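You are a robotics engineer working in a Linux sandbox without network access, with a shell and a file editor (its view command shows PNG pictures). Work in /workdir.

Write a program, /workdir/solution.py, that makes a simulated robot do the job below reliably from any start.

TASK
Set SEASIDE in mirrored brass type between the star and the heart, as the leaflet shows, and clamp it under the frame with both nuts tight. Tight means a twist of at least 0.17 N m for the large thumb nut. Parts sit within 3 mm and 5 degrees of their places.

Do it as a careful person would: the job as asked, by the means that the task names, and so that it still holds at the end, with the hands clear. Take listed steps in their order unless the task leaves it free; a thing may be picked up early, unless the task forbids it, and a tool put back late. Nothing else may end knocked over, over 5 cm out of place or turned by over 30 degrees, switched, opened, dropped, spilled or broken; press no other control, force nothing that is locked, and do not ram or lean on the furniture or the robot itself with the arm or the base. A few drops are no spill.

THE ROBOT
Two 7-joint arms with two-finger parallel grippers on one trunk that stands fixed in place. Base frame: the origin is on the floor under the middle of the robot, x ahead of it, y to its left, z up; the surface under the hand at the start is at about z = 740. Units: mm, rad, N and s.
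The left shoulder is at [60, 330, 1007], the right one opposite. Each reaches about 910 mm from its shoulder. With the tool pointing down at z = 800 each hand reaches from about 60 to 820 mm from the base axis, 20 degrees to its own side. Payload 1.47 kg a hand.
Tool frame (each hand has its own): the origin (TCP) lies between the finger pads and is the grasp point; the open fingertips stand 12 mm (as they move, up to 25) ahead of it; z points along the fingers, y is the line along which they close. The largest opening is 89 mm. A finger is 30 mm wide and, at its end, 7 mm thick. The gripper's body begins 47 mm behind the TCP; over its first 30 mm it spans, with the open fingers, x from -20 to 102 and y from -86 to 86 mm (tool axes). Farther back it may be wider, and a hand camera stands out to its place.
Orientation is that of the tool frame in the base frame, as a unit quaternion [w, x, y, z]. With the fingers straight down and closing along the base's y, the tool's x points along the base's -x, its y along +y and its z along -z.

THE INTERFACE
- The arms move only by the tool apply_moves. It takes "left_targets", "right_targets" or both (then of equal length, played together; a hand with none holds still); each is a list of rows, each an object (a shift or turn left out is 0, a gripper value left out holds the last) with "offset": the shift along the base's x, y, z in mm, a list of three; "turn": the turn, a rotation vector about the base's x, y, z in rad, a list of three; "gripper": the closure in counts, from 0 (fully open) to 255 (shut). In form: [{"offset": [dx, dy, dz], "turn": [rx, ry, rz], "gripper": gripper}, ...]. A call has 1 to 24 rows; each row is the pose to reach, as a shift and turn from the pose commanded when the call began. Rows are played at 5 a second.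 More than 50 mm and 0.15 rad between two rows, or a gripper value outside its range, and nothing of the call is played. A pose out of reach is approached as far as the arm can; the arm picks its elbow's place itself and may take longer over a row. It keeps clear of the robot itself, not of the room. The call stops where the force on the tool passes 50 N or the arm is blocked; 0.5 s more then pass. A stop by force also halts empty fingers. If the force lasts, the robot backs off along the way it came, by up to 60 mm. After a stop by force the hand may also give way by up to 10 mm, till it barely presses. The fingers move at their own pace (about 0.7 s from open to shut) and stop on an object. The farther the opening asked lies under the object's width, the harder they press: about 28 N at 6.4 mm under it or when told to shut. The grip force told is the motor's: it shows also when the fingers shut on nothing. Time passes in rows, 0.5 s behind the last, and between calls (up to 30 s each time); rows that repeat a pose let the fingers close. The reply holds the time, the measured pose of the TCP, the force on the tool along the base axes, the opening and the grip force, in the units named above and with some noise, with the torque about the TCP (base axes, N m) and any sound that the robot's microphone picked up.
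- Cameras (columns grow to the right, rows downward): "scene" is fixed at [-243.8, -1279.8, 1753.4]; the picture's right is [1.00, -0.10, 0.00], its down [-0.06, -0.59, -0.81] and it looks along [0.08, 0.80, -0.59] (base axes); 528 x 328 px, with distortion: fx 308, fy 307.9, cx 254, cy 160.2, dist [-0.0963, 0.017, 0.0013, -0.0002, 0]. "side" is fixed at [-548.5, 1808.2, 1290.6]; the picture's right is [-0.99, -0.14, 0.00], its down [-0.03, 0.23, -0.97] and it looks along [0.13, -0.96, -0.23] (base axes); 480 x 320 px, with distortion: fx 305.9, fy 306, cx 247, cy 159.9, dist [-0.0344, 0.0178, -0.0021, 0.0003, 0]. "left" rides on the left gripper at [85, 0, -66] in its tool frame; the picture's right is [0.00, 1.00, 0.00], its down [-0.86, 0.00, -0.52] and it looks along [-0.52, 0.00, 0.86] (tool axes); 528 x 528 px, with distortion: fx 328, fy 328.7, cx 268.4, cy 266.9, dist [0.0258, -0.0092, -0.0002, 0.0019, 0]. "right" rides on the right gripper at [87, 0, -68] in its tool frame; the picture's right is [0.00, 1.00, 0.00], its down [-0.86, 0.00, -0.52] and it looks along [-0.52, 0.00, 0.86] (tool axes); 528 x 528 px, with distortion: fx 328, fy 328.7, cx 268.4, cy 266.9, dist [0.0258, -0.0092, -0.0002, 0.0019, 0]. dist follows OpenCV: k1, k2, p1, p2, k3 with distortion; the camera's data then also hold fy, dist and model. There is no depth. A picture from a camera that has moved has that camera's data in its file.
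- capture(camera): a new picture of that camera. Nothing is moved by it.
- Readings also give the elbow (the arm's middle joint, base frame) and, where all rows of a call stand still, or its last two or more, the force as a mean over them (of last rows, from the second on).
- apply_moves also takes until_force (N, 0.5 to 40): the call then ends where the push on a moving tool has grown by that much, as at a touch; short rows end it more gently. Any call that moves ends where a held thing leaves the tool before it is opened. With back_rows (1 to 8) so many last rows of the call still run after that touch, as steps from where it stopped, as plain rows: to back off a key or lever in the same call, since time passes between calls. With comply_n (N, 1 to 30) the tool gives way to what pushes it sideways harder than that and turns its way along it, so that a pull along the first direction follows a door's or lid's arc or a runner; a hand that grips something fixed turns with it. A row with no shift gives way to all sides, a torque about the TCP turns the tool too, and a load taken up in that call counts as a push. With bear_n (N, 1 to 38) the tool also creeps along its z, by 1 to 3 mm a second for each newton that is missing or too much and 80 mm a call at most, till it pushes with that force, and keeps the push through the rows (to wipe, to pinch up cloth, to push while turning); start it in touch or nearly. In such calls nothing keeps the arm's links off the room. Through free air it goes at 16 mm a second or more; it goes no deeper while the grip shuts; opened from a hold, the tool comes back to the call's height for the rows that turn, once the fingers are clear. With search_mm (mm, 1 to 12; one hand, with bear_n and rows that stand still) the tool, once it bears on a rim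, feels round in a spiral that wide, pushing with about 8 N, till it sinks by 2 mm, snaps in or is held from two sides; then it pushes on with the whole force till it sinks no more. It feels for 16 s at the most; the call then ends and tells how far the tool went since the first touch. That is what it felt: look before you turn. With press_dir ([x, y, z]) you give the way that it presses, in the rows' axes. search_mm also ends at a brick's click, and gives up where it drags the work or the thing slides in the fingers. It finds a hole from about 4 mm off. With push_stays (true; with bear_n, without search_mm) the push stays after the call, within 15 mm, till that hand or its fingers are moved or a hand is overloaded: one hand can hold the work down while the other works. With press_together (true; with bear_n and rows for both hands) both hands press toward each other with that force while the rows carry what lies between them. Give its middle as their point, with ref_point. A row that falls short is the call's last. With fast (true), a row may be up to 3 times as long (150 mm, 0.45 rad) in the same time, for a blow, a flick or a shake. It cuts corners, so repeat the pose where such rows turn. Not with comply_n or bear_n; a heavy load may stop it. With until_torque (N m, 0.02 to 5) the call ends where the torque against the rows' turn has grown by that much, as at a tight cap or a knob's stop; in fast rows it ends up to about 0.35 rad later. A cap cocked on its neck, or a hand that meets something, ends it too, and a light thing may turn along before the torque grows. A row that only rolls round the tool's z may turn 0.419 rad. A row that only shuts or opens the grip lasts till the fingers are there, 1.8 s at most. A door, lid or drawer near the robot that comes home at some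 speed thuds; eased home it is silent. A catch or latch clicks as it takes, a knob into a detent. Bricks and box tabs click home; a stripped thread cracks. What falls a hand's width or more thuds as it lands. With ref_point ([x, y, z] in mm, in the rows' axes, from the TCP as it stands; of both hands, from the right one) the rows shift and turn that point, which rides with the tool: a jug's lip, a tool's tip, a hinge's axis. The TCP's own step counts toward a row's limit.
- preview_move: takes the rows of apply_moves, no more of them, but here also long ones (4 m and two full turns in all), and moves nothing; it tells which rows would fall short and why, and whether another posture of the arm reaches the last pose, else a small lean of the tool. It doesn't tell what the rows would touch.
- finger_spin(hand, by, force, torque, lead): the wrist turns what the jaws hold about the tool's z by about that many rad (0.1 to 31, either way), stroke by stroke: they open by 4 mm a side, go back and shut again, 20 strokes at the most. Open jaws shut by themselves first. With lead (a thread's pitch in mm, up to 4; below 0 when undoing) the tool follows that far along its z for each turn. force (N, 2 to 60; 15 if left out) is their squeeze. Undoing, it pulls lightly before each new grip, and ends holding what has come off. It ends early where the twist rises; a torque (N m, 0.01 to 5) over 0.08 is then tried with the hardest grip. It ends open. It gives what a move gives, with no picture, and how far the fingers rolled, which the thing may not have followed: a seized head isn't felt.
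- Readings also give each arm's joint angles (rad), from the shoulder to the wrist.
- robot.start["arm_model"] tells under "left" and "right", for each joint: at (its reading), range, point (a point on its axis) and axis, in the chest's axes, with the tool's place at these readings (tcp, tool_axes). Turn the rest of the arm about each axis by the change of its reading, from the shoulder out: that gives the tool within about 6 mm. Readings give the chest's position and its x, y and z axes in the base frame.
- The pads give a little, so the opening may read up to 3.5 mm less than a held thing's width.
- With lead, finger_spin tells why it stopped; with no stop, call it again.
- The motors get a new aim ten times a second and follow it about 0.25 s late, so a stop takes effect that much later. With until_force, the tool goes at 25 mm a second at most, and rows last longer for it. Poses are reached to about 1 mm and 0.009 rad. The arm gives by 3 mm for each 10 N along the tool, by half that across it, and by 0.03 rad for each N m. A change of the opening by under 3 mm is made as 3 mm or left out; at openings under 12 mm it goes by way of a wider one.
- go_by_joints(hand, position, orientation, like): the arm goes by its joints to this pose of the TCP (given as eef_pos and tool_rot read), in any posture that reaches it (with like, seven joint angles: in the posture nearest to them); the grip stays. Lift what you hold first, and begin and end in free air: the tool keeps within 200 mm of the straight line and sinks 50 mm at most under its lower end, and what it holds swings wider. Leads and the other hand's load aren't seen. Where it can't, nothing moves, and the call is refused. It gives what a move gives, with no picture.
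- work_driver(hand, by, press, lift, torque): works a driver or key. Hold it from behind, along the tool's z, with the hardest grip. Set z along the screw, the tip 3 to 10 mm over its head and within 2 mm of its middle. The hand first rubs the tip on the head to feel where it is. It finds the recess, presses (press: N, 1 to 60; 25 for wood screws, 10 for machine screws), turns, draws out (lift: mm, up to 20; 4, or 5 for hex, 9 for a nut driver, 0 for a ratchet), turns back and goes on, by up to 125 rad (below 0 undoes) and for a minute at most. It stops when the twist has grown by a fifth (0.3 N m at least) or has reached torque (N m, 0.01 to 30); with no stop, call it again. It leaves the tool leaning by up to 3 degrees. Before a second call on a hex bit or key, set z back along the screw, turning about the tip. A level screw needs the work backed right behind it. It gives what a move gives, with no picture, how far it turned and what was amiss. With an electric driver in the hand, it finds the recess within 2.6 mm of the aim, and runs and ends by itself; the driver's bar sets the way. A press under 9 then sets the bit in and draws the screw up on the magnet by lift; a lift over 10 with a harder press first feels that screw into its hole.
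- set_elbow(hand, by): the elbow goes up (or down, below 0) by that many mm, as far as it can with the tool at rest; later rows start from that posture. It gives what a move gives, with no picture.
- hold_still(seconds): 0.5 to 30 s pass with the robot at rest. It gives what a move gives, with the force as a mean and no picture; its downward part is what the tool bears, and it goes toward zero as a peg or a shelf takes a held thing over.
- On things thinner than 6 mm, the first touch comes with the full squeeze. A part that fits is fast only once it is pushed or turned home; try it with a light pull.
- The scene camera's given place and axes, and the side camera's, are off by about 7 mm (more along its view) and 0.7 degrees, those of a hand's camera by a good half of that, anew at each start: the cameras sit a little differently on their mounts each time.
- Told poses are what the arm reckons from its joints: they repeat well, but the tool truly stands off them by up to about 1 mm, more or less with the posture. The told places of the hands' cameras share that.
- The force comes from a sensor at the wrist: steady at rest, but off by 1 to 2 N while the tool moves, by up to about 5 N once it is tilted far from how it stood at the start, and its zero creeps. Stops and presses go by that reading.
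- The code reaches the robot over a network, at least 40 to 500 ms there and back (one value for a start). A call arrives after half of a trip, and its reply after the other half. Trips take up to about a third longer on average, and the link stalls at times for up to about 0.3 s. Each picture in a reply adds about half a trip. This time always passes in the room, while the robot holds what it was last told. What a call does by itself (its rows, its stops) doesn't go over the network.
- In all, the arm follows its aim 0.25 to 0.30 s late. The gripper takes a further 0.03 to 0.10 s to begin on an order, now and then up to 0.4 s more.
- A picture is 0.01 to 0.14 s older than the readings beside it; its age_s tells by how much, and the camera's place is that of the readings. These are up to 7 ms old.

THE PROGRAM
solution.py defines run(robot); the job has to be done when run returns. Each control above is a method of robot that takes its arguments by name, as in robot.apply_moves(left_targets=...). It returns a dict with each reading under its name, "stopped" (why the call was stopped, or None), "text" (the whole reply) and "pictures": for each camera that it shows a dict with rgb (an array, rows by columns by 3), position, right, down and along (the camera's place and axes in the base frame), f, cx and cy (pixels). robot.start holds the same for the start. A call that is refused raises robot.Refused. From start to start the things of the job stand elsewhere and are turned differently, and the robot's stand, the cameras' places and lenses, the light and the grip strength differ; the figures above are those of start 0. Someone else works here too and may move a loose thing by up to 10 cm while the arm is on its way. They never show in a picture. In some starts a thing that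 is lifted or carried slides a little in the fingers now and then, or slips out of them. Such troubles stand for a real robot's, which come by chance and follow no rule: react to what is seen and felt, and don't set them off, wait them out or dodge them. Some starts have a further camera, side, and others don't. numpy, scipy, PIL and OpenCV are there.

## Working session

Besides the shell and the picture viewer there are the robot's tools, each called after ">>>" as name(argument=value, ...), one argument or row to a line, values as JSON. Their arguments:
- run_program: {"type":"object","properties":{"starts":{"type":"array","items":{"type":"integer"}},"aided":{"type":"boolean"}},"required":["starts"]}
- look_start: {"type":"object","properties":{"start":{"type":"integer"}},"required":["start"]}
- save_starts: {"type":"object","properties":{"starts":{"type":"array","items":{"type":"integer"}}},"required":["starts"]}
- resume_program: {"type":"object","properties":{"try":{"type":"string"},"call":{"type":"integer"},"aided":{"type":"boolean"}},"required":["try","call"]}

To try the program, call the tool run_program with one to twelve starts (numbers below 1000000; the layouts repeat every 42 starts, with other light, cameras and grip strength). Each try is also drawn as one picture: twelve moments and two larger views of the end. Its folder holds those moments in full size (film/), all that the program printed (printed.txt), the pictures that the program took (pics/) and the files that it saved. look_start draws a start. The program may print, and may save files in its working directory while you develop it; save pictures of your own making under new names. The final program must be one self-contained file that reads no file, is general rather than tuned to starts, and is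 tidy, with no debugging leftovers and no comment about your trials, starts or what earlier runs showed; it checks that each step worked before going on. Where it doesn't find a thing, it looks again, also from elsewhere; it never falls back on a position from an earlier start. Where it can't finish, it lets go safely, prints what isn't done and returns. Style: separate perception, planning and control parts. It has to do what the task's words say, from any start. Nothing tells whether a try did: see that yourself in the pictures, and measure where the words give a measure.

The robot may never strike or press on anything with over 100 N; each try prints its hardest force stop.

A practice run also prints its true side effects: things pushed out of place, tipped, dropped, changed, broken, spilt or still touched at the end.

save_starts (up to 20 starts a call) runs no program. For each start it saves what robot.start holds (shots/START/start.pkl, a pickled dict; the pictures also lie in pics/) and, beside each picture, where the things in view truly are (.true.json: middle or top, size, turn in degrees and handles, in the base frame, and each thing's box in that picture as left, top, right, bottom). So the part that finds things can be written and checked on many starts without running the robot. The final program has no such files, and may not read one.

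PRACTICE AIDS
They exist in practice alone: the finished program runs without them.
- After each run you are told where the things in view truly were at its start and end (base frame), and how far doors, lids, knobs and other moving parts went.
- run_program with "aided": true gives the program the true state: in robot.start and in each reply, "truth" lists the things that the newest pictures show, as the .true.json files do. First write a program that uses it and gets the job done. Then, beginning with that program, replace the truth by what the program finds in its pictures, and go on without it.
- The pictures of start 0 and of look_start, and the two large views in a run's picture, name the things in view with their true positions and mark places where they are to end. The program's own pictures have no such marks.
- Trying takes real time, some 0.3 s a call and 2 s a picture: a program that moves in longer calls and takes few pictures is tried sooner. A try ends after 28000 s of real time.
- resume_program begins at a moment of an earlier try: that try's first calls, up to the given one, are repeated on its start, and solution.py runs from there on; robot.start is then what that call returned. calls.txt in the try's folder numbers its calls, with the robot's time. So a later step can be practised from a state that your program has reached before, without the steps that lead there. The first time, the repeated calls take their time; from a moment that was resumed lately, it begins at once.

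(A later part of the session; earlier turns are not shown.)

```bash
cd /workdir/dev; cat src/e_things.py src/f_bench.py
```

```text
# ======================================================================================
# Perception: holder, frame and nuts
# ======================================================================================

def within(points, length, width):
    return (np.abs(points[..., 0]) <= length / 2) & (np.abs(points[..., 1]) <= width / 2)


def find_bar(view, likeness, z, size, window):
    """The level pose at which a bar of this size best fills what is like it, and how well."""
    step = 2.5
    points, values, _ = top_view(view, likeness.astype(np.float32), z, step)
    best = (-1.0, None)
    for yaw in radians(np.arange(0, 180, 3)):
        local = placed(turn(z=-yaw), sheet(size[0] + 40, size[0] + 40, step))
        inside = within(local, *size) & ~within(local, *window)
        around = within(local, size[0] + 32, size[1] + 32) & ~within(local, size[0] + 10, size[1] + 10)
        kernel = (inside / inside.sum() - around / around.sum()).astype(np.float32) / 2
        _, score, _, (column, row) = cv2.minMaxLoc(
            cv2.filter2D(values, -1, kernel, borderType=cv2.BORDER_CONSTANT))
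        if score > best[0]:
            best = (score, level(*points[row, column], yaw))
    return best


def outline(view, pose, sides):
    """The edges that bound a part in this view.

    Each side is (axis, half length, profile); its profile lists corners as (offset, height).
    """
    camera = placed(inv(pose), view.pose[:3, 3])
    segments = []
    for axis, half, profile in sides:
        out, along = np.eye(3)[axis], np.eye(3)[1 - axis]
        for sign in (-1, 1):
            offset, z = max(profile, key=lambda c: (c[0] - sign * camera[axis]) / (camera[2] - c[1]))
            middle = sign * offset * out + (0, 0, z)
            segments.append((middle - half * along, middle + half * along, sign * out))
    edges = Edges.of(segments, 1.5)
    margins = [view.shows(placed(pose, edges.points + side * edges.lighter)) for side in (-1.5, 1.5)]
    return edges.only(margins[0] & margins[1])


def fit_part(view, image, pose, sides, spread, reach):
    """Refines a part's pose on its outline.  Gives the pose, and the edge points that were found."""
    for reaches in ((reach, reach / 2 + 1), (2.5, 2)):
        edges = outline(view, pose, sides)
        if len(edges.points) < 30:
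            return pose, 0.0, edges
        values, found = edges.fit(view, image, lambda v: inv(pose @ nudge(v * spread)) @ view.pose, 6, reaches)
        pose = pose @ nudge(values * spread)
    return pose, found.mean(), edges.only(found)


def ends_seen(edges):
    """How many of a bar's two ends are among these edge points."""
    across = np.abs(edges.lighter[:, 0]) > 0.5
    return sum(np.sum(across & (end * edges.points[:, 0] > 0)) >= 6 for end in (-1, 1))


# The holder's polished flanks mirror the table, so its grey ends at their upper edges.
HOLDER_SIDES = [(1, 119, [(26, POCKET_Z), (18, RIM_Z)]),
                (0, 16, [(126, POCKET_Z), (124, RIM_Z)])]
FRAME_SIDES = [(1, 118, [(22, 0), (22, FRAME_HEIGHT)]),
               (0, 16, [(125, 0), (125, FRAME_HEIGHT)]),
               (0, 7, [(-FRAME_WINDOW[0] / 2, 0), (-FRAME_WINDOW[0] / 2, FRAME_HEIGHT)])]


def greyness(view):
    """One on grey things, minus one on the wooden table and on brass."""
    return np.clip((view.camera.wood_warmth - 0.05 - view.warmth) / 0.025, -1, 1)


def is_brass(view):
    """Where the picture is yellower than wood.  Brass looks paler where it gleams."""
    excess = cv2.blur(view.yellowness, (3, 3)) - view.camera.wood_yellowness
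    return (excess > np.interp(view.rgb[..., 1], (160, 210), (0.07, 0.03))) & (view.grey > 30)


def floor_under(view, pose, radius):
    """The height of what a thing stands on, by the colour round it: a grey board or the table."""
    points = placed(at_height(pose, BOARD_Z), ring(radius, 1).points)
    grey = view.sample(greyness(view).astype(np.float32), points[None])[0] > 0
    return BOARD_Z if grey[view.shows(points)].sum() > 0.35 * view.shows(points).sum() else TABLE_Z


def moved_to_floor(view, pose, height, floor_z):
    """The pose, moved along the line of sight to its top till it stands on that floor."""
    eye, top = view.pose[:3, 3], placed(pose, (0, 0, height))
    return shift(*(top - eye) * (floor_z - pose[2, 3]) / (top[2] - eye[2])) @ pose


def standing_types(view):
    """The types that stand on a board or on the table."""
    types = []
    for found in find_types(view, BOARD_Z):
        floor_z = floor_under(view, found.pose, 23)
        types.append(fit_glyph(view, found.glyph, moved_to_floor(view, found.pose, TYPE_HEIGHT, floor_z)))
    return types


def fit_holder(view, pose, reach=6):
    """As fit_part.  The holder's place along its length stays as it is unless an end is seen."""
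    image = view.rgb[..., 0] - view.rgb[..., 2]
    fitted, share, edges = fit_part(view, image, pose, HOLDER_SIDES, (5, 5, 0, 0, 0, 0.03), reach)
    if not ends_seen(edges):
        fitted = fitted @ shift(x=(inv(fitted) @ pose)[0, 3])
    return fitted, share, edges


def find_holder(view):
    score, pose = find_bar(view, greyness(view), TABLE_Z + POCKET_Z, HOLDER_SIZE, window=(192, 30))
    if score < 0.72:
        return None
    pose, share, edges = fit_holder(view, pose @ shift(z=-POCKET_Z))
    return pose if share > 0.55 and ends_seen(edges) == 2 else None


def pocket_edges(view, holder, empty):
    """The pockets' rim near the camera, and where the empty pockets' dark walls meet their floors and tops."""
    eye = placed(inv(holder), view.pose[:3, 3])[0]
    half = len(ROW) * POCKET_PITCH / 2 - 2
    edges = Edges.of([((-half, side * 14.3, RIM_Z), (half, side * 14.3, RIM_Z), (0, side, 0)) for side in (-1, 1)], 2)
    for place in empty:
        for side in (-1, 1):
            for offset, z, lighter in ((9.4, POCKET_Z, -side), (10.15, RIM_Z - 0.3, side)):
                x = pocket(np.eye(4), place)[0, 3] + side * offset
                if side * (x - eye) > 3:
                    edges += Edges.of([((x, -10, z), (x, 10, z), (lighter, 0, 0))], 1)
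    return edges.only((np.abs(edges.points[:, 0] - eye) < 60) & view.shows(placed(holder, edges.points)))


def fit_pockets(view, holder, empty):
    """Refines the holder's pose on a close view of its pockets; None if they aren't there."""
    spread = np.array([2, 2, 0, 0, 0, 0.02])
    edges = pocket_edges(view, holder, empty)
    if len(edges.points) < 30:
        return None
    offsets = sorted(np.arange(-7, 7.1, 0.5), key=abs)
    has_walls = np.any(edges.lighter[:, 0])
    holder = max((holder @ shift(x, y) for x in (offsets if has_walls else [0]) for y in offsets),
                 key=lambda pose: edges.contrast(view, view.grey, inv(pose) @ view.pose))
    edges = pocket_edges(view, holder, empty)
    values, found = edges.fit(view, np.log(view.grey + 10),
                              lambda v: inv(holder @ nudge(v * spread)) @ view.pose, 6, (2, 1.5, 1.5))
    note('pockets', holder @ nudge(values * spread), found.mean())
    return holder @ nudge(values * spread) if found.mean() > 0.6 else None


def shows_label(view, holder):
    """Whether the red FRONT label is seen on this side of the holder."""
    flank = holder @ shift(0, -HOLDER_SIZE[1] / 2, POCKET_Z / 2) @ turn(x=pi / 2)
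    points = placed(flank, sheet(80, 30, 1.0))
    red, green, blue = np.moveaxis(view.sample(view.rgb, points), -1, 0)
    label = (red > 1.35 * green) & (red - green > 2 * (green - blue)) & view.shows(points)
    return label.sum() > 150 and placed(inv(flank), view.pose[:3, 3])[2] > 0


def fit_held_frame(view, pose, lengthwise=False):
    """As fit_part, for a close view.  Its place along its length needs a plain ground behind the window."""
    def clearest(sides, steps):
        edges = outline(view, pose, sides)
        return max((pose @ step for step in steps),
                   key=lambda pose: edges.contrast(view, view.grey, inv(pose) @ view.pose))

    pose = clearest(FRAME_SIDES[:1], [shift(z=z) for z in np.arange(-8, 8.1)])
    pose, share, edges = fit_part(view, view.grey, pose, FRAME_SIDES[:1], (0, 1, 5, 0.01, 0.04, 0.01), 12)
    if lengthwise and share:
        pose = clearest(FRAME_SIDES[2:], [shift(x) for x in np.arange(-10, 10.1, 0.25)])
        return fit_part(view, view.grey, pose, FRAME_SIDES, (3, 1, 1, 0.01, 0.01, 0.01), 5)
    return pose, share, edges


def frame_sits(view, seat):
    """Whether a close view shows the frame down at its seat, with both of its ends."""
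    frame, share, _ = fit_held_frame(view, seat)
    ends = placed(inv(seat) @ frame, [(-STUD_X, 0, 0), (STUD_X, 0, 0)])
    note('ends', ends, share)
    return share > 0.5 and ends[:, 2].max() < 7


def find_frame(view):
    """The frame, as well as its shadow lets it be made out.

    It is taken to lie level on its rests unless another pose, as after a fall, fits clearly better.
    """
    surround = cv2.morphologyEx(cv2.blur(view.grey, (5, 5)), cv2.MORPH_CLOSE, np.ones((121, 121), np.uint8))
    darkness = np.clip((0.55 - view.grey / (surround + 1)) / 0.1, -1, 1)
    score, pose = find_bar(view, darkness, BOARD_Z + 12, FRAME_SIZE, FRAME_WINDOW)
    if score < 0.5:
        return None
    image = np.log(view.grey + 5)
    fallen = flat = fit_part(view, image, pose @ shift(z=-FRAME_HEIGHT), FRAME_SIDES, (5, 5, 2, 0, 0, 0.03), 6)
    for reach in (8, 4, 4):
        fallen = fit_part(view, image, fallen[0], FRAME_SIDES, (5, 5, 5, 0.1, 0.1, 0.05), reach)
    has_fallen = fallen[1] > max(0.9, flat[1] + 0.12) and ends_seen(fallen[2]) == 2
    pose, share, edges = fallen if has_fallen and view.pixel_size(pose[:3, 3]) < 1.35 else flat
    whole = view.shows(placed(pose, box(FRAME_SIZE[0] + 12, FRAME_SIZE[1], 0, FRAME_HEIGHT))).all()
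    note('frame', pose, score, flat[1], fallen[1], ends_seen(edges), whole)
    return pose if whole and score + share > 1.2 and ends_seen(edges) == 2 else None


def ring(radius, lighter):
    angle = np.linspace(0, 2 * pi, 36, endpoint=False)
    out = np.c_[np.cos(angle), np.sin(angle), np.zeros(36)]
    return Edges(radius * out, out[:, [1, 0, 2]] * (-1, 1, 0), lighter * out)


def fit_nut(view, pose, spread=(2, 2, 0)):
    """Refines a nut's place on its bore and the rim of its top; None if they aren't there."""
    top = pose @ shift(z=NUT_HEIGHT)
    colour = np.median(view.sample(view.rgb, placed(top, ring(8, 1).points)[None])[0], 0)
    unlike = np.minimum(norm(view.rgb - colour, axis=-1), 0.45 * norm(colour)).astype(np.float32)
    edges = ring(NUT_BORE / 2, -1) + ring(NUT_WIDTH / 2, 1)
    reach = 1.5 / view.pixel_size(top[:3, 3]) + 1
    values, found = edges.fit(view, unlike, lambda v: inv(top @ shift(*v * spread)) @ view.pose, 3, (reach, 2, 2))
    return pose @ shift(*values * spread) if found.mean() > 0.55 else None


def has_flat_top(view, nut):
    """Whether the nut's top is plain.  One that stands on its head shows the shaded side of its shank."""
    rings = np.array([ring(radius, 1).points for radius in np.arange(5.5, 10.1, 0.5)])
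    face = view.sample(view.rgb[..., 1], placed(nut @ shift(z=NUT_HEIGHT), rings)) + 1
    return np.percentile(face.min(0) / np.median(face, 0), 15) > 0.87


def shows_nut(view, pose):
    """Whether the bright top of a nut is seen at about this pose on the dark frame."""
    face = placed(pose @ shift(z=NUT_HEIGHT), ring(8, 1).points)
    return np.mean(view.sample(view.rgb[..., 0], face[None]) > 120) > 0.8


def nut_rise(view, pose):
    """How far above this pose a nut stands, by where a slanting view shows its dark bore."""
    def darkness(rise):
        bore, face = (view.sample(view.grey, placed(pose @ shift(z=NUT_HEIGHT + rise), ring(radius, 1).points)[None])
                      for radius in (NUT_BORE / 2 - 0.7, NUT_BORE / 2 + 0.7))
        return face.mean() - bore.mean()
    return max(np.arange(-3, 9, 0.25), key=darkness)


def find_nuts(view, floor_z):
    """The nuts that stand at this height: brass discs with a dark bore."""
    step = 1.0
    points, red, shown = top_view(view, view.rgb[..., 0], floor_z + NUT_HEIGHT, step)
    radius = norm(sheet(24, 24, step), axis=-1)

    def mean_over(image, chosen):
        return cv2.filter2D(image.astype(np.float32), -1, (chosen / chosen.sum()).astype(np.float32))

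    face = (radius > 4.5) & (radius < 10.5)
    gleams = view.rgb[..., 1] > 200
    brass = view.sample(np.float32(is_brass(view) | gleams), points) > 0.5
    level_red = mean_over(red, face) + 1
    unevenness = np.sqrt(np.maximum(mean_over(red ** 2, face) - (level_red - 1) ** 2, 0)) / level_red
    score = (1 - mean_over(red, radius < 2.1) / level_red - 2 * unevenness) * (mean_over(brass & shown, face) > 0.9)
    peaks = (score > 0.12) & (score == cv2.dilate(score, np.ones((21, 21), np.uint8)))
    nuts = [fit_nut(view, shift(*point) @ shift(z=-NUT_HEIGHT)) for point in points[peaks]]
    return [nut for nut in nuts if nut is not None and has_flat_top(view, nut)]


def standing_nuts(view):
    """The nuts that stand on a board or on the table."""
    return [moved_to_floor(view, nut, NUT_HEIGHT, floor_under(view, nut, 22)) for nut in find_nuts(view, BOARD_Z)]


def find_strays(view, known, z):
    """The places, at this height, of patches of brass of a part's size outside the known pieces."""
    unknown = is_brass(view) & ~cv2.dilate(np.uint8(view.silhouette(known)), np.ones((7, 7))).astype(bool)
    points, patches, shown = top_view(view, np.float32(unknown), z, 1.0)
    patches = cv2.morphologyEx(np.uint8(patches > 0.5), cv2.MORPH_CLOSE, np.ones((5, 5)))
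    count, labels = cv2.connectedComponents(cv2.morphologyEx(patches, cv2.MORPH_OPEN, np.ones((5, 5))))
    plain = cv2.erode(np.uint8(shown & (view.pixel_size(points) < 1.25)), np.ones((7, 7))) > 0
    places = []
    for patch in (labels == label for label in range(1, count)):
        _, sides, _ = cv2.minAreaRect(np.float32(points[patch][:, :2]))
        if patch.sum() > 130 and max(sides) < min(42, 3 * min(sides)) and plain[patch].all():
            places.append(points[patch].mean(0))
    return places


def fit_resting(views, shape, point):
    """How a part rests on the table near this point: the level pose under it, and its tilt toward that pose's x."""
    darks = [view.grey < 0.3 * np.median(view.grey[:300]) for view in views]
    solids = [is_brass(view) | dark for view, dark in zip(views, darks)]
    weights = [view.clear * np.where(view.rgb[..., 1] > 238, 0.2, 1) for view in views]     # a gleam tells little

    def misfit(rest, under):
        pose = under @ shape.resting(*rest)
        count = 0
        for view, solid, dark, weight in zip(views, solids, darks, weights):
            wrong = 2 * (view.silhouette([placed(pose, piece) for piece in shape.pieces]) ^ solid).view(np.uint8)
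            if shape.dark_face is not None:
                faces_camera = placed(inv(pose), view.pose[:3, 3])[2] > shape.dark_face[0, 2]
                wrong += view.silhouette([placed(pose, shape.dark_face)] * int(faces_camera)) ^ dark
            count += np.vdot(wrong, weight)
        return count

    def refined(rest, under):
        for step in (3, 3, 1.5, 1.5, 0.7, 0.7):
            for move in np.diag([step, step, 0, 0.05 * step])[[0, 1, 3]]:
                under = min((under @ level(*sign * move) for sign in (0, -1, 1)), key=lambda u: misfit(rest, u))
        return rest, under

    turns = [level(*point[:2], TABLE_Z, yaw) for yaw in radians(np.arange(0, 360, 20))]
    fits = [refined(rest, under) for rest in shape.rests for under in sorted(turns, key=lambda u: misfit(rest, u))[:3]]
    (tilt, _), under = min(fits, key=lambda fit: misfit(*fit))
    note('resting', np.degrees(tilt), under, [int(misfit(*fit) - misfit((tilt, _), under)) for fit in fits])
    return under, tilt


# ======================================================================================
# Perception: what is known of the table
# ======================================================================================

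def types_in_pockets(view, holder, slack):
    """For each place seen to hold its type the right way round, how far that is from the pocket's middle."""
    offsets = {}
    for found in find_types(view, holder[2, 3] + POCKET_Z):
        period = pi if found.glyph in HALF_TURN_GLYPHS else 2 * pi
        for place, glyph in enumerate(ROW):
            offset = inv(pocket(holder, place)) @ found.pose
            if glyph == found.glyph and norm(offset[:2, 3]) < slack and abs(wrap(yaw_of(offset), period)) < radians(5):
                offsets[place] = offset[:2, 3]
    return offsets


def align_to_row(view, holder, offsets):
    """The holder's pose as its types tell it.  Those seen from straight above count most."""
    places = np.array(list(offsets))
    along, across = np.array(list(offsets.values())).T
    points = np.array([pocket(np.eye(4), place)[:3, 3] for place in places])
    sizes = view.pixel_size(placed(holder, points + (0, 0, TYPE_HEIGHT)))
    weights = (sizes.min() / sizes) ** 2
    slope = 0.0
    if np.ptp(places) >= 4:
        slope = np.polyfit(points[:, 0], across, 1, w=weights)[0]
    return holder @ level(np.average(along, weights=weights ** 6),
                          np.average(across - slope * points[:, 0], weights=weights), 0, slope)


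class Bench:
    """The places of the parts, as last seen."""

    def __init__(self):
        self.holder = None
        self.frame = None
        self.types = []     # the loose ones
        self.nuts = []
        self.filled = 0     # how many types are set
        self.framed = False
        self.screwed = set()    # the ends of the holder that have their nut
        self.failed_grips = []
        self.area = None    # least and greatest x and y of the part of the table that the job takes up

    def loose_parts(self):
        return [*self.nuts, *(t.pose for t in self.types)]

    def note_area(self):
        places = np.array([(WORK_X - 80, 0), *(pose[:2, 3] for pose in [self.frame, *self.loose_parts()])])
        self.area = places.min(0), places.max(0)

    def in_area(self, point, margin):
        low, high = self.area
        return np.all((point[:2] > low - margin) & (point[:2] < high + margin))

    def on_holder(self, pose):
        return self.holder is not None and within(placed(inv(self.holder), pose[:3, 3]), *np.add(HOLDER_SIZE, 10))

    def by_holder(self, frame):
        """Whether the frame lies so near to the holder that it may rest on it."""
        corners = placed(inv(self.holder) @ frame, sheet(*FRAME_SIZE, 11))
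        return within(corners, *np.add(HOLDER_SIZE, 16)).any()

    def is_loose(self, view, pose, height):
        """Whether a part, seen as if it stood at this pose, can't just as well stand on the holder."""
        raised = moved_to_floor(view, pose, height, TABLE_Z + NUT_SEAT_Z)
        return not self.on_holder(pose) and not self.on_holder(raised)

    @staticmethod
    def is_stale(view, pose, seen):
        """Whether this view shows a place well enough to replace what was known of it."""
        points = placed(pose, sheet(36, 36, 18) + (0, 0, TYPE_FACE_Z))
        plain = view.shows(points).all() and view.pixel_size(pose[:3, 3]) < 1.0
        return plain or any(apart(pose, other) < 15 for other in seen)

    def note_types(self, view):
        seen = [t for t in standing_types(view) if self.is_loose(view, t.pose, TYPE_HEIGHT)]
        self.types = seen + [t for t in self.types if not self.is_stale(view, t.pose, [s.pose for s in seen])]

    def note_nuts(self, view):
        seen = [nut for nut in standing_nuts(view) if self.is_loose(view, nut, NUT_HEIGHT)]
        self.nuts = seen + [nut for nut in self.nuts if not self.is_stale(view, nut, seen)]

    def note_row(self, view, filled):
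        """Refines the holder's pose, taking it to hold that many types.

        Gives the places whose types are seen to sit right, or None if the holder isn't where it was.
        """
        empty = range(filled, len(ROW))
        holder = fit_pockets(view, self.holder, empty) if empty else self.holder
        if holder is None:
            return None
        offsets = types_in_pockets(view, holder, 3 if empty else 8)
        note('row', *(f'{place}:{x:.1f},{y:.1f}' for place, (x, y) in offsets.items()))
        if not empty:
            middle = np.median(list(offsets.values()) or [(0, 0)], 0)
            offsets = {place: offset for place, offset in offsets.items() if norm(offset - middle) < 2.2}
            if not offsets:
                return None
            holder = align_to_row(view, holder, offsets)
        self.holder = holder
        return set(offsets)

    def forget(self, pose):
        self.types = [t for t in self.types if apart(t.pose, pose) > 1]
        self.nuts = [nut for nut in self.nuts if apart(nut, pose) > 1]

    def brass_parts(self):
        """Each as its pose and its shape."""
        return [*((t.pose, TYPE_SHAPE) for t in self.types),
                *((nut, NUT_SHAPE) for nut in self.nuts),
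                *((pocket(self.holder, place), TYPE_SHAPE) for place in range(self.filled)),
                *((self.holder @ shift(end * STUD_X, 0, NUT_SEAT_Z + rise), NUT_SHAPE)
                  for end in self.screwed for rise in (0, THREAD_TURNS * THREAD_PITCH))]

    def strays(self, view):
        """The places of brass parts that neither stand free nor sit where they belong."""
        known = [placed(pose, piece) for pose, shape in self.brass_parts() for piece in shape.pieces]
        low, high = (find_strays(view, known, TABLE_Z + z) for z in (15, STUD_Z))
        places = [p for p in high if self.on_holder(shift(*p))]
        places += [p for p in low if self.in_area(p, 100) and all(norm(p[:2] - q[:2]) > 35 for q in places)]
        note('strays', places)
        return places

    def obstacles(self):
        """Each as its pose and its length, width and height."""
        pieces = [(pose, piece) for pose, shape in self.brass_parts() for piece in shape.pieces]
        pieces += [(self.holder, box(*HOLDER_SIZE, 0, POCKET_Z)), (self.holder, box(*RIM_SIZE, 0, RIM_Z))]
        pieces += [(self.holder @ shift(end * STUD_X), cylinder(NUT_BORE, 0, STUD_Z)) for end in (-1, 1)]
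        if self.framed:
            pieces.append((self.holder, box(*FRAME_SIZE, 0, NUT_SEAT_Z)))
        return [(pose, piece.max(0) * (2, 2, 1)) for pose, piece in pieces]
```

```bash
cd /workdir/dev; cat src/c_camera.py src/d_glyphs.py rec.py; cat lib.py tr.sh sm.sh end.py
```

```text
# ======================================================================================
# Perception: cameras
# ======================================================================================

class Camera:
    """A hand camera: its pose on the tool, and how warm and yellow the wooden table looks to it."""

    def __init__(self, picture, tool):
        pose = shift(*picture['position'])
        axes = np.column_stack([picture['right'], picture['down'], picture['along']])
        pose[:3, :3] = Rotation.from_matrix(axes).as_matrix()
        self.mount = self.told_mount = inv(tool) @ pose
        self.wood_warmth = self.wood_yellowness = None


class View:
    """One picture, with the means to go between its pixels and the base frame."""

    def __init__(self, picture, camera, tool, opening):
        self.camera = camera
        self.tool = tool
        self.opening = opening
        self.rgb = picture['rgb'].astype(np.float32)
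        self.grey = self.rgb.mean(-1)
        self.warmth = (self.rgb[..., 0] - self.rgb[..., 2]) / (3 * self.grey + 10)
        self.yellowness = (self.rgb[..., 1] - self.rgb[..., 2]) / (3 * self.grey + 10)
        self.focal = np.array([picture['f'], picture.get('fy', picture['f'])])
        self.centre = np.array([picture['cx'], picture['cy']])
        self.distortion = np.array(picture.get('dist', np.zeros(5)), float)

    @property
    def pose(self):
        return self.tool @ self.camera.mount

    def pixels(self, points, pose=None):
        seen = placed(inv(self.pose if pose is None else pose), points)
        depth = np.maximum(seen[..., 2], 1e-3)
        x, y = (np.clip(seen[..., i] / depth, -1.5, 1.5) for i in (0, 1))
        r = x * x + y * y
        k1, k2, p1, p2, k3 = self.distortion
        gain = 1 + r * (k1 + r * (k2 + r * k3))
        bent = np.stack([x * gain + 2 * p1 * x * y + p2 * (r + 2 * x * x),
                         y * gain + 2 * p2 * x * y + p1 * (r + 2 * y * y)], -1)
        return bent * self.focal + self.centre

    def sample(self, image, points, pose=None):
        at = self.pixels(points, pose).astype(np.float32)
        return cv2.remap(image, at[..., 0], at[..., 1], cv2.INTER_LINEAR, borderMode=cv2.BORDER_REPLICATE)

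    def pixel_size(self, point):
        return norm(self.pose[:3, 3] - point, axis=-1) / self.focal[0]

    @cached_property
    def clear(self):
        """One where the picture shows the room, zero at its border and on the fingers."""
        mask = np.zeros(self.grey.shape, np.float32)
        mask[3:-3, 3:-3] = 1
        inner, tip = self.opening / 2 - 0.7, fingertip(self.opening) + 1.2
        for side in (-1, 1):
            corners = [(x, side * y, z) for x in (-17.5, 17.5)
                       for y, z in ((inner, tip), (inner + 10, tip), (inner, -58), (inner + 32, -58))]
            at = self.pixels(corners, self.camera.mount)
            cv2.fillConvexPoly(mask, cv2.convexHull(at.astype(np.int32)), 0)
        mask[490:] = 0
        return mask

    def silhouette(self, pieces):
        """The pixels that these convex sets of points cover."""
        mask = np.zeros(self.grey.shape, np.uint8)
        for points in pieces:
            cv2.fillConvexPoly(mask, cv2.convexHull(np.int32(8 * self.pixels(points))), 1, shift=3)
        return mask > 0

    def shows(self, points):
        at = np.clip(np.round(self.pixels(points)).astype(int), 0, np.array(self.grey.shape[::-1]) - 1)
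        return self.clear[at[..., 1], at[..., 0]] > 0


@dataclass
class Edges:
    """Points on a part's edges, with the way each edge runs and the side that is lighter."""
    points: np.ndarray
    along: np.ndarray
    lighter: np.ndarray

    @classmethod
    def of(cls, segments, step):
        """From straight edges, each given as (start, end, way to the lighter side)."""
        rows = []
        for start, end, lighter in np.array(segments, float):
            length = norm(end - start)
            rows += [(point, (end - start) / length, lighter)
                     for point in np.linspace(start, end, max(2, int(length / step) + 1))]
        return cls(*np.array(rows).swapaxes(0, 1))

    def __add__(self, other):
        return Edges(*(np.vstack(pair) for pair in zip(vars(self).values(), vars(other).values())))

    def only(self, chosen):
        return Edges(self.points[chosen], self.along[chosen], self.lighter[chosen])

    def contrast(self, view, image, camera_pose):
        light, dark = (view.sample(image, (self.points + side * self.lighter)[None], camera_pose) for side in (0.6, -0.6))
        return np.mean((light - dark) / (light + dark + 20))

    def seek(self, view, image, camera_pose, reach):
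        """Searches the image across each edge.  Gives pixels, normals and step heights."""
        at = view.pixels(self.points, camera_pose)
        along = view.pixels(self.points + 0.2 * self.along, camera_pose) - at
        along /= norm(along, axis=1, keepdims=True) + 1e-9
        normal = along[:, ::-1] * (-1, 1)
        lighter = view.pixels(self.points + 0.2 * self.lighter, camera_pose) - at
        normal *= np.where((normal * lighter).sum(1) < 0, -1, 1)[:, None]
        steps = np.arange(-reach - 1.5, reach + 1.51, 0.25)
        profile = 0
        for side in (-1, 0, 1):
            line = (at + side * along)[:, None] + steps[:, None] * normal[:, None]
            line = line.astype(np.float32)
            profile = profile + cv2.remap(image, line[..., 0], line[..., 1], cv2.INTER_CUBIC) / 3
        rise = profile[:, 6:] - profile[:, :-6]
        best = rise[:, 3:-3].argmax(1) + 3
        before, peak, after = (rise[np.arange(len(best)), best + k] for k in (-2, 0, 2))
        fine = 0.5 * np.clip(0.5 * (before - after) / np.minimum(before - 2 * peak + after, -1e-6), -1, 1)
        return at + (steps[best + 3] + fine)[:, None] * normal, normal, peak

    def fit(self, view, image, camera_pose, count, reaches):
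        """Adjusts so many values, of about unit spread, till the edges lie on steps in the image.

        camera_pose gives the camera's pose in the edges' frame for such values.  Returns the
        values, and for each point whether it found its edge.
        """
        values = np.zeros(count + 1)    # the last one is how far blur moves all the edges
        for reach in reaches:
            found, normal, height = self.seek(view, image, camera_pose(values[:-1]), reach)
            strong = height > 0.25 * np.percentile(height, 75)

            def misfit(trial):
                at = view.pixels(self.points, camera_pose(trial[:-1]))
                return ((at - found) * normal).sum(1) + 0.4 * np.tanh(trial[-1] / 2)

            for tolerance in reach * np.array([1, 0.5, 0.3, 0.2, 0.2]):
                error = misfit(values)
                slopes = np.array([misfit(values + step) - error for step in 0.01 * np.eye(count + 1)]) / 0.01
                weighted = slopes * strong / (1 + (error / tolerance) ** 2) * 400 / len(error)
                values -= np.linalg.solve(weighted @ slopes.T + np.eye(count + 1), weighted @ error + values)
        return values[:-1], strong & (np.abs(misfit(values)) < 1.0)


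FINGER_OUTLINE = [((11, 43.42, 8.95), (-11, 43.42, 8.95), (0, 0, 1)),
                  ((-12.12, 43.42, 7), (-12.12, 43.42, -18), (-1, 0, 0)),
                  ((16, 51.33, 7), (16, 51.33, -1), (0, 1, 0)),
                  ((16, 47.7, 9.61), (16, 50.5, 9.61), (0, 0, 1)),
                  ((12, 55.22, -4), (12, 55.32, -18), (0, 1, 0))]


def calibrate(views):
    """Finds the camera's true place from the outline of the open fingers in its pictures.

    Returns the share of that outline that was found.
    """
    view = views[-1]
    camera = view.camera
    mount = camera.told_mount
    lightest = np.max([cv2.GaussianBlur(v.grey, (0, 0), 0.5) for v in views], 0)
    edges = Edges.of([*FINGER_OUTLINE, *(np.array(FINGER_OUTLINE) * (1, -1, 1))], 0.8)
    spread = np.array([3, 3, 6, 0.006, 0.006, 0.006])
    steps = [shift(x, y, z) for x in np.arange(-5, 5.1) for y in np.arange(-6, 6.1) for z in np.arange(-18, 18.1, 2)]
    start = max(steps, key=lambda step: edges.contrast(view, lightest, mount @ step))
    values, found = edges.fit(view, lightest, lambda v: mount @ start @ nudge(v * spread), 6, (6, 3, 2))
    camera.mount = mount @ start @ nudge(values * spread)
    table = views[0].grey[:200] > np.percentile(views[0].grey[:200], 60)
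    camera.wood_warmth = np.median(views[0].warmth[:200][table])
    camera.wood_yellowness = np.median(views[0].yellowness[:200][table])
    return found.mean()


def top_view(view, image, z, step):
    """What a picture shows of the work area in the plane at z, zero where it shows nothing."""
    points = placed(shift(530, 0, z), sheet(720, 1400, step))
    shown = view.shows(points)
    return points, view.sample(image, points) * shown, shown


# ======================================================================================
# Perception: types
# ======================================================================================

@lru_cache(None)
def glyph_raster(glyph, blur):
    """The raised strokes of a glyph on a raster of 0.1 mm, blurred by that many mm."""
    points = sheet(26, 26, 0.1)
    if glyph in LETTERS:
        image = np.clip((STROKE - distance_to_lines(LETTERS[glyph], points)) / 0.1 + 0.5, 0, 1)
    else:
        image = np.zeros(points.shape[:2], np.uint8)
        corners = np.round((ornament_outline(glyph) + 13) * 160).astype(np.int32)
        cv2.fillPoly(image, [corners], 1, shift=4)
    return cv2.GaussianBlur(image.astype(np.float32), (0, 0), blur * 10)


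def glyph_image(glyph, points, blur):
    at = ((points[..., :2] + 13) * 10).astype(np.float32)
    return cv2.remap(glyph_raster(glyph, round(blur, 1)), at[..., 0], at[..., 1], cv2.INTER_LINEAR)


@lru_cache(None)
def glyph_bank():
    """Every glyph at every turn, as unit templates on a disc, on a raster of 1 mm."""
    points = sheet(18, 18, 1.0)
    disc = norm(points, axis=-1) < 9.3
    labels = [(glyph, yaw) for glyph in GLYPHS for yaw in radians(np.arange(0, 360, 12))]
    bank = np.array([glyph_image(glyph, placed(turn(z=-yaw), points), 0.8)[disc]
                     for glyph, yaw in labels])
    bank -= bank.mean(1, keepdims=True)
    return labels, bank / norm(bank, axis=1, keepdims=True), disc


def fit_glyph(view, glyph, pose):
    """Slides and turns a type in the plane of its glyph till that matches the picture."""
    step = 0.4
    points = sheet(16.8, 16.8, step)
    blur = np.clip(0.2 + 0.6 * view.pixel_size(pose[:3, 3]), 0.3, 1.2)
    model = glyph_image(glyph, points, blur)
    along_y, along_x = np.gradient(model, step)
    x, y = points[..., 0], points[..., 1]
    used = (glyph_image(glyph, points, 0.9) > 0.06) | (np.hypot(x, y) < 7.2)
    terms = np.stack([model, along_x, along_y, x * along_y - y * along_x,
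                      np.ones_like(x), x * model, y * model], -1)[used]
    solver = np.linalg.pinv(terms)
    for _ in range(12):
        seen = view.sample(view.rgb[..., 1], placed(pose, points + (0, 0, TYPE_HEIGHT)))[used]
        weights = solver @ seen
        if weights[0] < 3:
            return Type(glyph, pose, 0.0)
        dx, dy, dyaw = np.clip(-weights[1:4] / weights[0], (-1, -1, -0.15), (1, 1, 0.15))
        pose = pose @ level(dx, dy, 0, dyaw)
        if np.hypot(dx, dy) + 6 * abs(dyaw) < 0.01:
            break
    return Type(glyph, pose, np.corrcoef(seen, model[used])[0, 1])


def face_colours(view, found):
    """The colours where the dark square face round this glyph has to lie."""
    points = sheet(16.4, 16.4, 0.4)
    rim = (np.abs(points).max(-1) > 5.5) & (glyph_image(found.glyph, points, 0.9) < 0.02)
    return view.sample(view.rgb, placed(found.pose, points + (0, 0, TYPE_FACE_Z)))[rim]


def is_type(view, found):
    corners = placed(found.pose, sheet(17, 17, 8.5) + (0, 0, TYPE_HEIGHT))
    red, _, blue = np.median(face_colours(view, found), 0)
    return found.score > 0.87 and red < 2 * blue + 8 and view.shows(corners).all()


def square_star(view, star):
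    """Of the five turns that fit a star, the one in which its square face fits too."""
    def unevenness(found):
        colours = face_colours(view, found)
        return np.mean(np.abs(colours - np.median(colours, 0)))
    middle = shift(y=STAR_MIDDLE)
    return min((Type('star', star.pose @ middle @ turn(z=k * 2 * pi / 5) @ inv(middle), star.score)
                for k in range(5)), key=unevenness)


def find_types(view, floor_z):
    """The upright types in a picture, taken to stand at this height."""
    labels, bank, disc = glyph_bank()
    points, green, shown = top_view(view, view.rgb[..., 1], floor_z + TYPE_HEIGHT, 1.0)
    windows = np.lib.stride_tricks.sliding_window_view(np.pad(green, 9), disc.shape)
    strokes = cv2.morphologyEx(green, cv2.MORPH_TOPHAT, np.ones((13, 13), np.uint8))
    darkest = cv2.erode(green, np.ones((13, 13), np.uint8))
    promising = cv2.blur(strokes, (11, 11)) > 0.15 * darkest + 4
    near = view.pixel_size(points) < 1.5
    rows, columns = np.nonzero(promising & near & (cv2.erode(shown.astype(np.uint8), np.ones((13, 13))) > 0))
    scores, best = np.zeros((2, *points.shape[:2]), np.float32)
    for part in np.array_split(np.arange(len(rows)), len(rows) // 8000 + 1):
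        patches = windows[rows[part], columns[part]][:, disc]
        patches -= patches.mean(1, keepdims=True)
        match = patches @ bank.T / (norm(patches, axis=1, keepdims=True) + 1e-3)
        scores[rows[part], columns[part]] = match.max(1, initial=0)
        best[rows[part], columns[part]] = match.argmax(1)
    peaks = (scores > 0.62) & (scores == cv2.dilate(scores, np.ones((19, 19), np.uint8)))
    types = []
    for row, column in zip(*np.nonzero(peaks)):
        x, y, _ = points[row, column]
        match = (bank @ windows[row, column][disc]).reshape(len(GLYPHS), -1)
        guesses = [labels[k] for k in np.argsort(-match.ravel())[:6]]
        found = max((fit_glyph(view, glyph, level(x, y, floor_z, yaw)) for glyph, yaw in guesses),
                    key=lambda t: t.score)
        if found.glyph == 'star':
            found = square_star(view, found)
        if is_type(view, found):
            types.append(found)
    return types


# ---- development recorder ----
import pickle as _pk, traceback as _tb, time as _tm
_LOG=[]; _OUT=open('trace.txt','w'); _N=[0]; _TRUTH={}
def _f(a):
    if isinstance(a,np.ndarray) and a.shape==(4,4):
        e=np.degrees(Rotation.from_matrix(a[:3,:3]).as_euler('xyz')); return '<%.1f %.1f %.1f|%.1f %.1f %.1f>'%(*a[:3,3],*e)
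    if isinstance(a,(np.ndarray,list,tuple)): return '['+' '.join(_f(x) for x in a)+']'
    if isinstance(a,(float,np.floating)): return '%.2f'%a
    if isinstance(a,Type): return a.glyph+_f(a.pose)
    return str(a)
def note(*a): print('#',_N[0],*map(_f,a),file=_OUT,flush=True)
_SNAP={}
def _ser(o):
    if isinstance(o,_Rec): return ('@robot',)
    if isinstance(o,(np.ndarray,np.generic,int,float,str,bool,type(None))): return o.copy() if isinstance(o,np.ndarray) else o
    if isinstance(o,dict): return {k:_ser(v) for k,v in o.items() if k not in('pictures','truth','text')}
    if isinstance(o,(list,tuple,set)): return type(o)(_ser(v) for v in o)
    return ('@obj',type(o).__name__,_ser(vars(o)))
def _des(o,robot):
    if isinstance(o,tuple) and len(o) and isinstance(o[0],str) and o[0]=='@robot': return robot
    if isinstance(o,tuple) and len(o) and isinstance(o[0],str) and o[0]=='@obj':
        x=object.__new__(globals()[o[1]]); vars(x).update(_des(o[2],robot)); return x
    if isinstance(o,dict): return {k:_des(v,robot) for k,v in o.items()}
    if isinstance(o,(list,tuple,set)): return type(o)(_des(v,robot) for v in o)
    return o
def tag(*a):
    if a[0]=='snapshot': _SNAP[_N[0]]=_ser(a[1]); note('snapshot',*a[1].steps[0][1:]); return
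    _LOG[-1].setdefault('tags',[]).append(_ser(a))
class _Rec:
    def __init__(s,r):
        s._r=r; s.start=r.start; s.Refused=r.Refused; _LOG.append(dict(name='start',n=0,reply=r.start))
    def __getattr__(s,name):
        f=getattr(s._r,name)
        def g(**k):
            _N[0]+=1; r=f(**k)
            _LOG.append(dict(name=name,n=_N[0],reply=r))
            if name=='capture':
                ch=[]
                for t in r.get('truth',[]):
                    key=(t['name'],tuple(t.get('centre',())),t.get('yaw'),t.get('tilt'))
                    if key not in _TRUTH and len(_TRUTH)>0: ch.append('%s%s y%s t%s'%key)
                    _TRUTH[key]=1
                if ch: print('T',_N[0],'; '.join(ch),file=_OUT)
            elif name!='hold_still':
                h=k.get('hand') or ('left' if 'left_targets' in k else 'right')
                ex=[l for l in r['text'].split('\n') if not l.startswith(('left','right','chest','time','the commanded','stopped'))]
                print('.',_N[0],name,h[0],{a:b for a,b in k.items() if not isinstance(b,list) and a!='hand'} or '',r['time'],r[h+'_eef_pos'],'F',r[h+'_force'],'w',r[h+'_gripper_width'],r[h+'_finger_force'],(r['stopped'] or '').split('; the commanded')[0].replace('stopped in ','').replace(' (left hand)','').replace(' (right hand)','').replace('the force on the tool changed by as much as was asked','TOUCH'),ex or '',file=_OUT,flush=True)
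            return r
        return g
_run=run
def run(robot):
    try: (globals().get('dev_run') or _run)(_Rec(robot))
    except Exception:
        _tb.print_exc(file=_OUT); print(_tb.format_exc()[-90:])
    _OUT.flush(); _pk.dump(_LOG,open('log.pkl','wb')); _pk.dump(_SNAP,open('snap.pkl','wb'))
import glob,pickle,time,sys
for f in sorted(glob.glob('/workdir/dev/src/*.py')): exec(compile(open(f).read(),f,'exec'))
np.set_printoptions(precision=2,suppress=True,linewidth=200)
def toolpose(st,h):
    T=shift(*st[h+'_eef_pos']); q=st[h+'_tool_rot']; T[:3,:3]=Rotation.from_quat([*q[1:],q[0]]).as_matrix(); return T
def gname(n): return n.split()[1].upper() if n.startswith('letter') else n.split()[0]
def mont(ims,cols,out='/tmp/m.png'):
    h=max(i.shape[0] for i in ims); w=max(i.shape[1] for i in ims); rows=(len(ims)+cols-1)//cols
    M=np.zeros((rows*h,cols*w,3),np.uint8)
    for k,i in enumerate(ims):
        if i.ndim==2: i=np.dstack([i]*3)
        M[k//cols*h:k//cols*h+i.shape[0],k%cols*w:k%cols*w+i.shape[1]]=np.clip(i,0,255)
    cv2.imwrite(out,M[...,::-1])
def label(im,t,y=12):
    im=np.ascontiguousarray(np.clip(im,0,255).astype(np.uint8)); cv2.putText(im,t,(2,y),0,0.4,(255,0,0),1); return im
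from scipy.optimize import least_squares
def rundir(run): return sorted(glob.glob(f'/workdir/runs/{run}*'))[0]
def snaps(run): return pickle.load(open(rundir(run)+'/snap.pkl','rb'))
def load(run,base=None):
    """base: the run whose calibration is used (for resumed runs)"""
    L=pickle.load(open(rundir(run)+'/log.pkl','rb')); V={}; st=L[0]['reply']; cal={'left':[],'right':[]}
    if base: C={v.side:v.camera for v in load(base).values()}
    else: C={h:Camera(st['pictures'][h],toolpose(st,h)) for h in cal}
    for e in L[1:]:
        r=e['reply']
        if e['name']!='capture': st=r; continue
        for h,p in r['pictures'].items():
            v=View(p,C[h],toolpose(st,h),st[h+'_gripper_width']); V[e['n']]=v; v.tags=e.get('tags',[]); v.truth=r.get('truth'); v.n=e['n']; v.side=h
            if v.opening>88.3 and len(cal[h])<2: cal[h].append(v)
    for h in cal:
        if cal[h] and not base: calibrate(cal[h])
    return V
def P(T): 
    return None if T is None else '<%.2f %.2f %.2f|%.2f %.2f %.2f>'%(*T[:3,3],*np.degrees(Rotation.from_matrix(T[:3,:3]).as_euler('xyz')))
def overlay(v,pts,box,k=3,img=None,col=(255,0,0)):
    x0,y0,x1,y1=box; im=cv2.resize((v.rgb if img is None else img)[y0:y1,x0:x1],None,fx=k,fy=k,interpolation=cv2.INTER_CUBIC); im=np.ascontiguousarray(np.clip(im,0,255).astype(np.uint8))
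    if im.ndim==2: im=np.ascontiguousarray(np.dstack([im]*3))
    for u in v.pixels(pts).reshape(-1,2): cv2.circle(im,(int(round((u[0]-x0+.5)*k-.5)),int(round((u[1]-y0+.5)*k-.5))),0,col,-1)
    return im
NOTES=[]
def note(*a): NOTES.append(a)
def tag(*a): pass
class FakeRobot:
    Refused=RuntimeError
def des(o,robot=None):
    if isinstance(o,tuple) and len(o) and isinstance(o[0],str) and o[0]=='@robot': return robot
    if isinstance(o,tuple) and len(o) and isinstance(o[0],str) and o[0]=='@obj':
        x=object.__new__(globals()[o[1]]); vars(x).update(des(o[2],robot)); return x
    if isinstance(o,dict): return {k:des(v,robot) for k,v in o.items()}
    if isinstance(o,(list,tuple,set)): return type(o)(des(v,robot) for v in o)
    return o
def job_at(run,n):
    S=snaps(run); return des(S[min(S,key=lambda k:abs(k-n))])
#!/bin/bash
# tr.sh RUN FROM TO : notes and truth changes (add m for moves too)
d=$(ls -d /workdir/runs/$1* | head -1)
awk -v a=$2 -v b=$3 -v m=$4 '$2>=a && $2<=b && ($1!="." || m=="m") && $3!="snapshot" && $3!="pockets" && $3!="row"' $d/trace.txt | sed 's/apply_moves/am/; s/go_by_joints/gj/; s/-0\.0/0/g; s/\.0\b//g; s/letter //g' | cut -c1-${W:-190}
#!/bin/bash
# sm.sh RUNPREFIX : one-line summaries
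for d in /workdir/runs/$1*; do python3 - $d <<'P'
import sys,re
d=sys.argv[1]; t=open(d+'/trace.txt').read()
ins=' '.join(('%s/%.0f'%(a,float(x))).replace('0/','').replace('-0','0') for a,x in re.findall(r'insert (\S+) (\S+)',t))
g=re.findall(r'w 1[78]\.\d (2\d\.\d|1\d\.\d)',t)
print(d.split('/')[-1],'grip',g[len(g)//2] if g else '','|',ins,'|',' '.join(a[0].upper()+b for a,b in re.findall(r'# \d+ (tight|loose) (\w+)',t)),'| seated',*re.findall(r'seated (\S+)',t),'DONE' if 'finished' in t else '')
for l in t.split('\n'):
    if 'SETBACK' in l or 'Error:' in l: print('    ',l[:150])
P
done
# end.py RUNPREFIX : checks the last true places in the aided logs
import sys,glob,pickle,numpy as np
for d in sorted(glob.glob('/workdir/runs/'+sys.argv[1]+'*')):
    L=pickle.load(open(d+'/log.pkl','rb')); T=[e['reply']['truth'] for e in L if e['name']=='capture' and 'truth' in e['reply']][-1]
    H=[t for t in T if t['name']=='type holder']
    if not H: print(d,'no holder'); continue
    H=H[0]; a=np.radians(H['yaw']); u=np.array([np.cos(a),np.sin(a)]); w=np.array([-u[1],u[0]]); row=[]
    for t in T:
        r=np.array(t['centre'][:2])-H['centre'][:2]
        if t is not H and abs(r@w)<20 and abs(r@u)<130:
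            n=t['name'].replace('letter ','').replace(' type','').replace('large thumb ','').replace('clamp ','')
            row.append((r@u,n,t['centre'][2],(t['yaw']-H['yaw']+180)%360-180,t.get('tilt')))
    row.sort()
    bad=[x for x in row if x[2]!={'nut':777,'frame':763}.get(x[1],766) or x[4] or (x[1]!='nut' and min(abs(x[3]),abs(abs(x[3])-180) if x[1] in('s','i','frame') else 99)>2)]
    print(d.split('/')[-1],' '.join(x[1] for x in row if x[1]!='frame'),'frame' if any(x[1]=='frame' for x in row) else 'NOFRAME',bad or 'ok')
```

```bash
cd /workdir/dev; ls -d ../runs/038*; grep -n "SETBACK" ../runs/038_start210/trace.txt ../runs/038_start212/trace.txt; awk '$2>=120 && $2<=260 && $1!="."' ../runs/038_start210/trace.txt | grep -vE "plan|miss" | cut -c1-200
```

```text
../runs/038_start210
../runs/038_start211
../runs/038_start212
../runs/038_start213
../runs/038_start214
../runs/038_start215
../runs/038_start216
../runs/038_start217
../runs/038_start218
../runs/038_start219
../runs/038_start220
../runs/038_start221
../runs/038_start210/trace.txt:130:# 116 SETBACK set_type [4] the left hand missed its grip
../runs/038_start210/trace.txt:223:# 188 SETBACK set_type [5] the type does not go into its pocket
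../runs/038_start212/trace.txt:163:# 141 SETBACK set_type [5] a part slipped out of the left hand
../runs/038_start212/trace.txt:228:# 197 SETBACK set_type [7] the left hand missed its grip
../runs/038_start212/trace.txt:321:# 269 SETBACK set_type [8] the type does not go into its pocket
../runs/038_start212/trace.txt:396:# 328 SETBACK set_type [8] the type does not go into its pocket
../runs/038_start212/trace.txt:421:# 354 SETBACK set_type [8] a part slipped out of the left hand
T 122 letter s type(698.0, 331.0, 760.0) y89.0 t0
# 122 pockets <400.6 3.8 740.0|0.0 0.0 89.4> 1.00
# 122 row 3:0.4,-0.2
# 126 strays []
# 129 strays []
T 140 letter s type(399.0, 59.0, 802.0) y90.0 t0
# 140 pockets <400.5 4.1 740.0|0.0 0.0 89.3> 0.86
# 140 row 3:0.3,-0.2
# 142 insert 0 -0.10 <0.1 0.1 0.1|-0.2 0.0 -0.1>
T 147 letter s type(400.0, 5.0, 766.0) y90.0 t0
# 147 pockets <400.8 3.9 740.0|0.0 0.0 89.4> 1.00
# 147 row 3:0.4,-0.2 4:0.2,0.2
# 147 snapshot set_type 5
T 158 letter a type(400.0, -62.0, 802.0) y89.0 t1
# 158 pockets <400.6 1.4 740.0|0.0 0.0 89.3> 0.82
# 158 row 2:2.7,-0.1 3:2.8,-0.1 4:2.6,0.3
# 188 SETBACK set_type [5] the type does not go into its pocket
# 188 snapshot set_type 5
T 198 letter s type(400.0, 5.0, 766.0) y89.0 t0
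# 198 pockets <400.5 3.6 740.0|0.0 0.0 89.3> 1.00
# 198 row 4:0.6,0.1
# 202 strays []
# 205 strays []
T 217 letter a type(400.0, -63.0, 802.0) y89.0 t0
# 217 pockets <400.5 4.3 740.0|0.0 0.0 89.4> 0.92
# 217 row 1:0.3,-0.0 2:-0.3,-0.1 3:-0.1,-0.1 4:0.0,0.2
# 223 insert 2 0.00 <0.2 -0.2 0.0|0.0 0.0 0.2>
T 228 letter a type(400.0, 26.0, 766.0) y89.0 t0
# 228 pockets <400.8 4.3 740.0|0.0 0.0 89.3> 1.00
# 228 row 0:0.3,-0.1 1:0.6,-0.2 2:0.1,-0.2 3:0.2,-0.2 4:0.3,0.1 5:-0.1,0.3
# 228 snapshot set_type 6
T 239 letter e type(401.0, 101.0, 802.0) y90.0 t0
# 239 pockets <400.7 3.6 740.0|0.0 0.0 89.3> 0.96
# 239 row 5:0.1,0.3
# 241 insert 0 0.40 <-0.3 -0.5 -0.4|-0.2 0.1 -0.1>
T 246 letter e type(401.0, 47.0, 766.0) y90.0 t0
# 246 pockets <400.4 3.6 740.0|0.0 0.0 89.2> 1.00
# 246 row 5:0.2,0.2 6:0.2,-0.3
# 246 snapshot set_type 7
T 256 letter s type(400.0, -23.0, 803.0) y89.0 t0
# 256 pockets <400.8 3.9 740.0|0.0 0.0 89.4> 0.91
# 256 row 3:0.5,-0.1 4:0.5,0.2 5:0.0,0.3 6:-0.0,-0.2
# 258 insert 0 4.20 <0.1 0.2 -4.2|-0.1 0.1 0.3>
```

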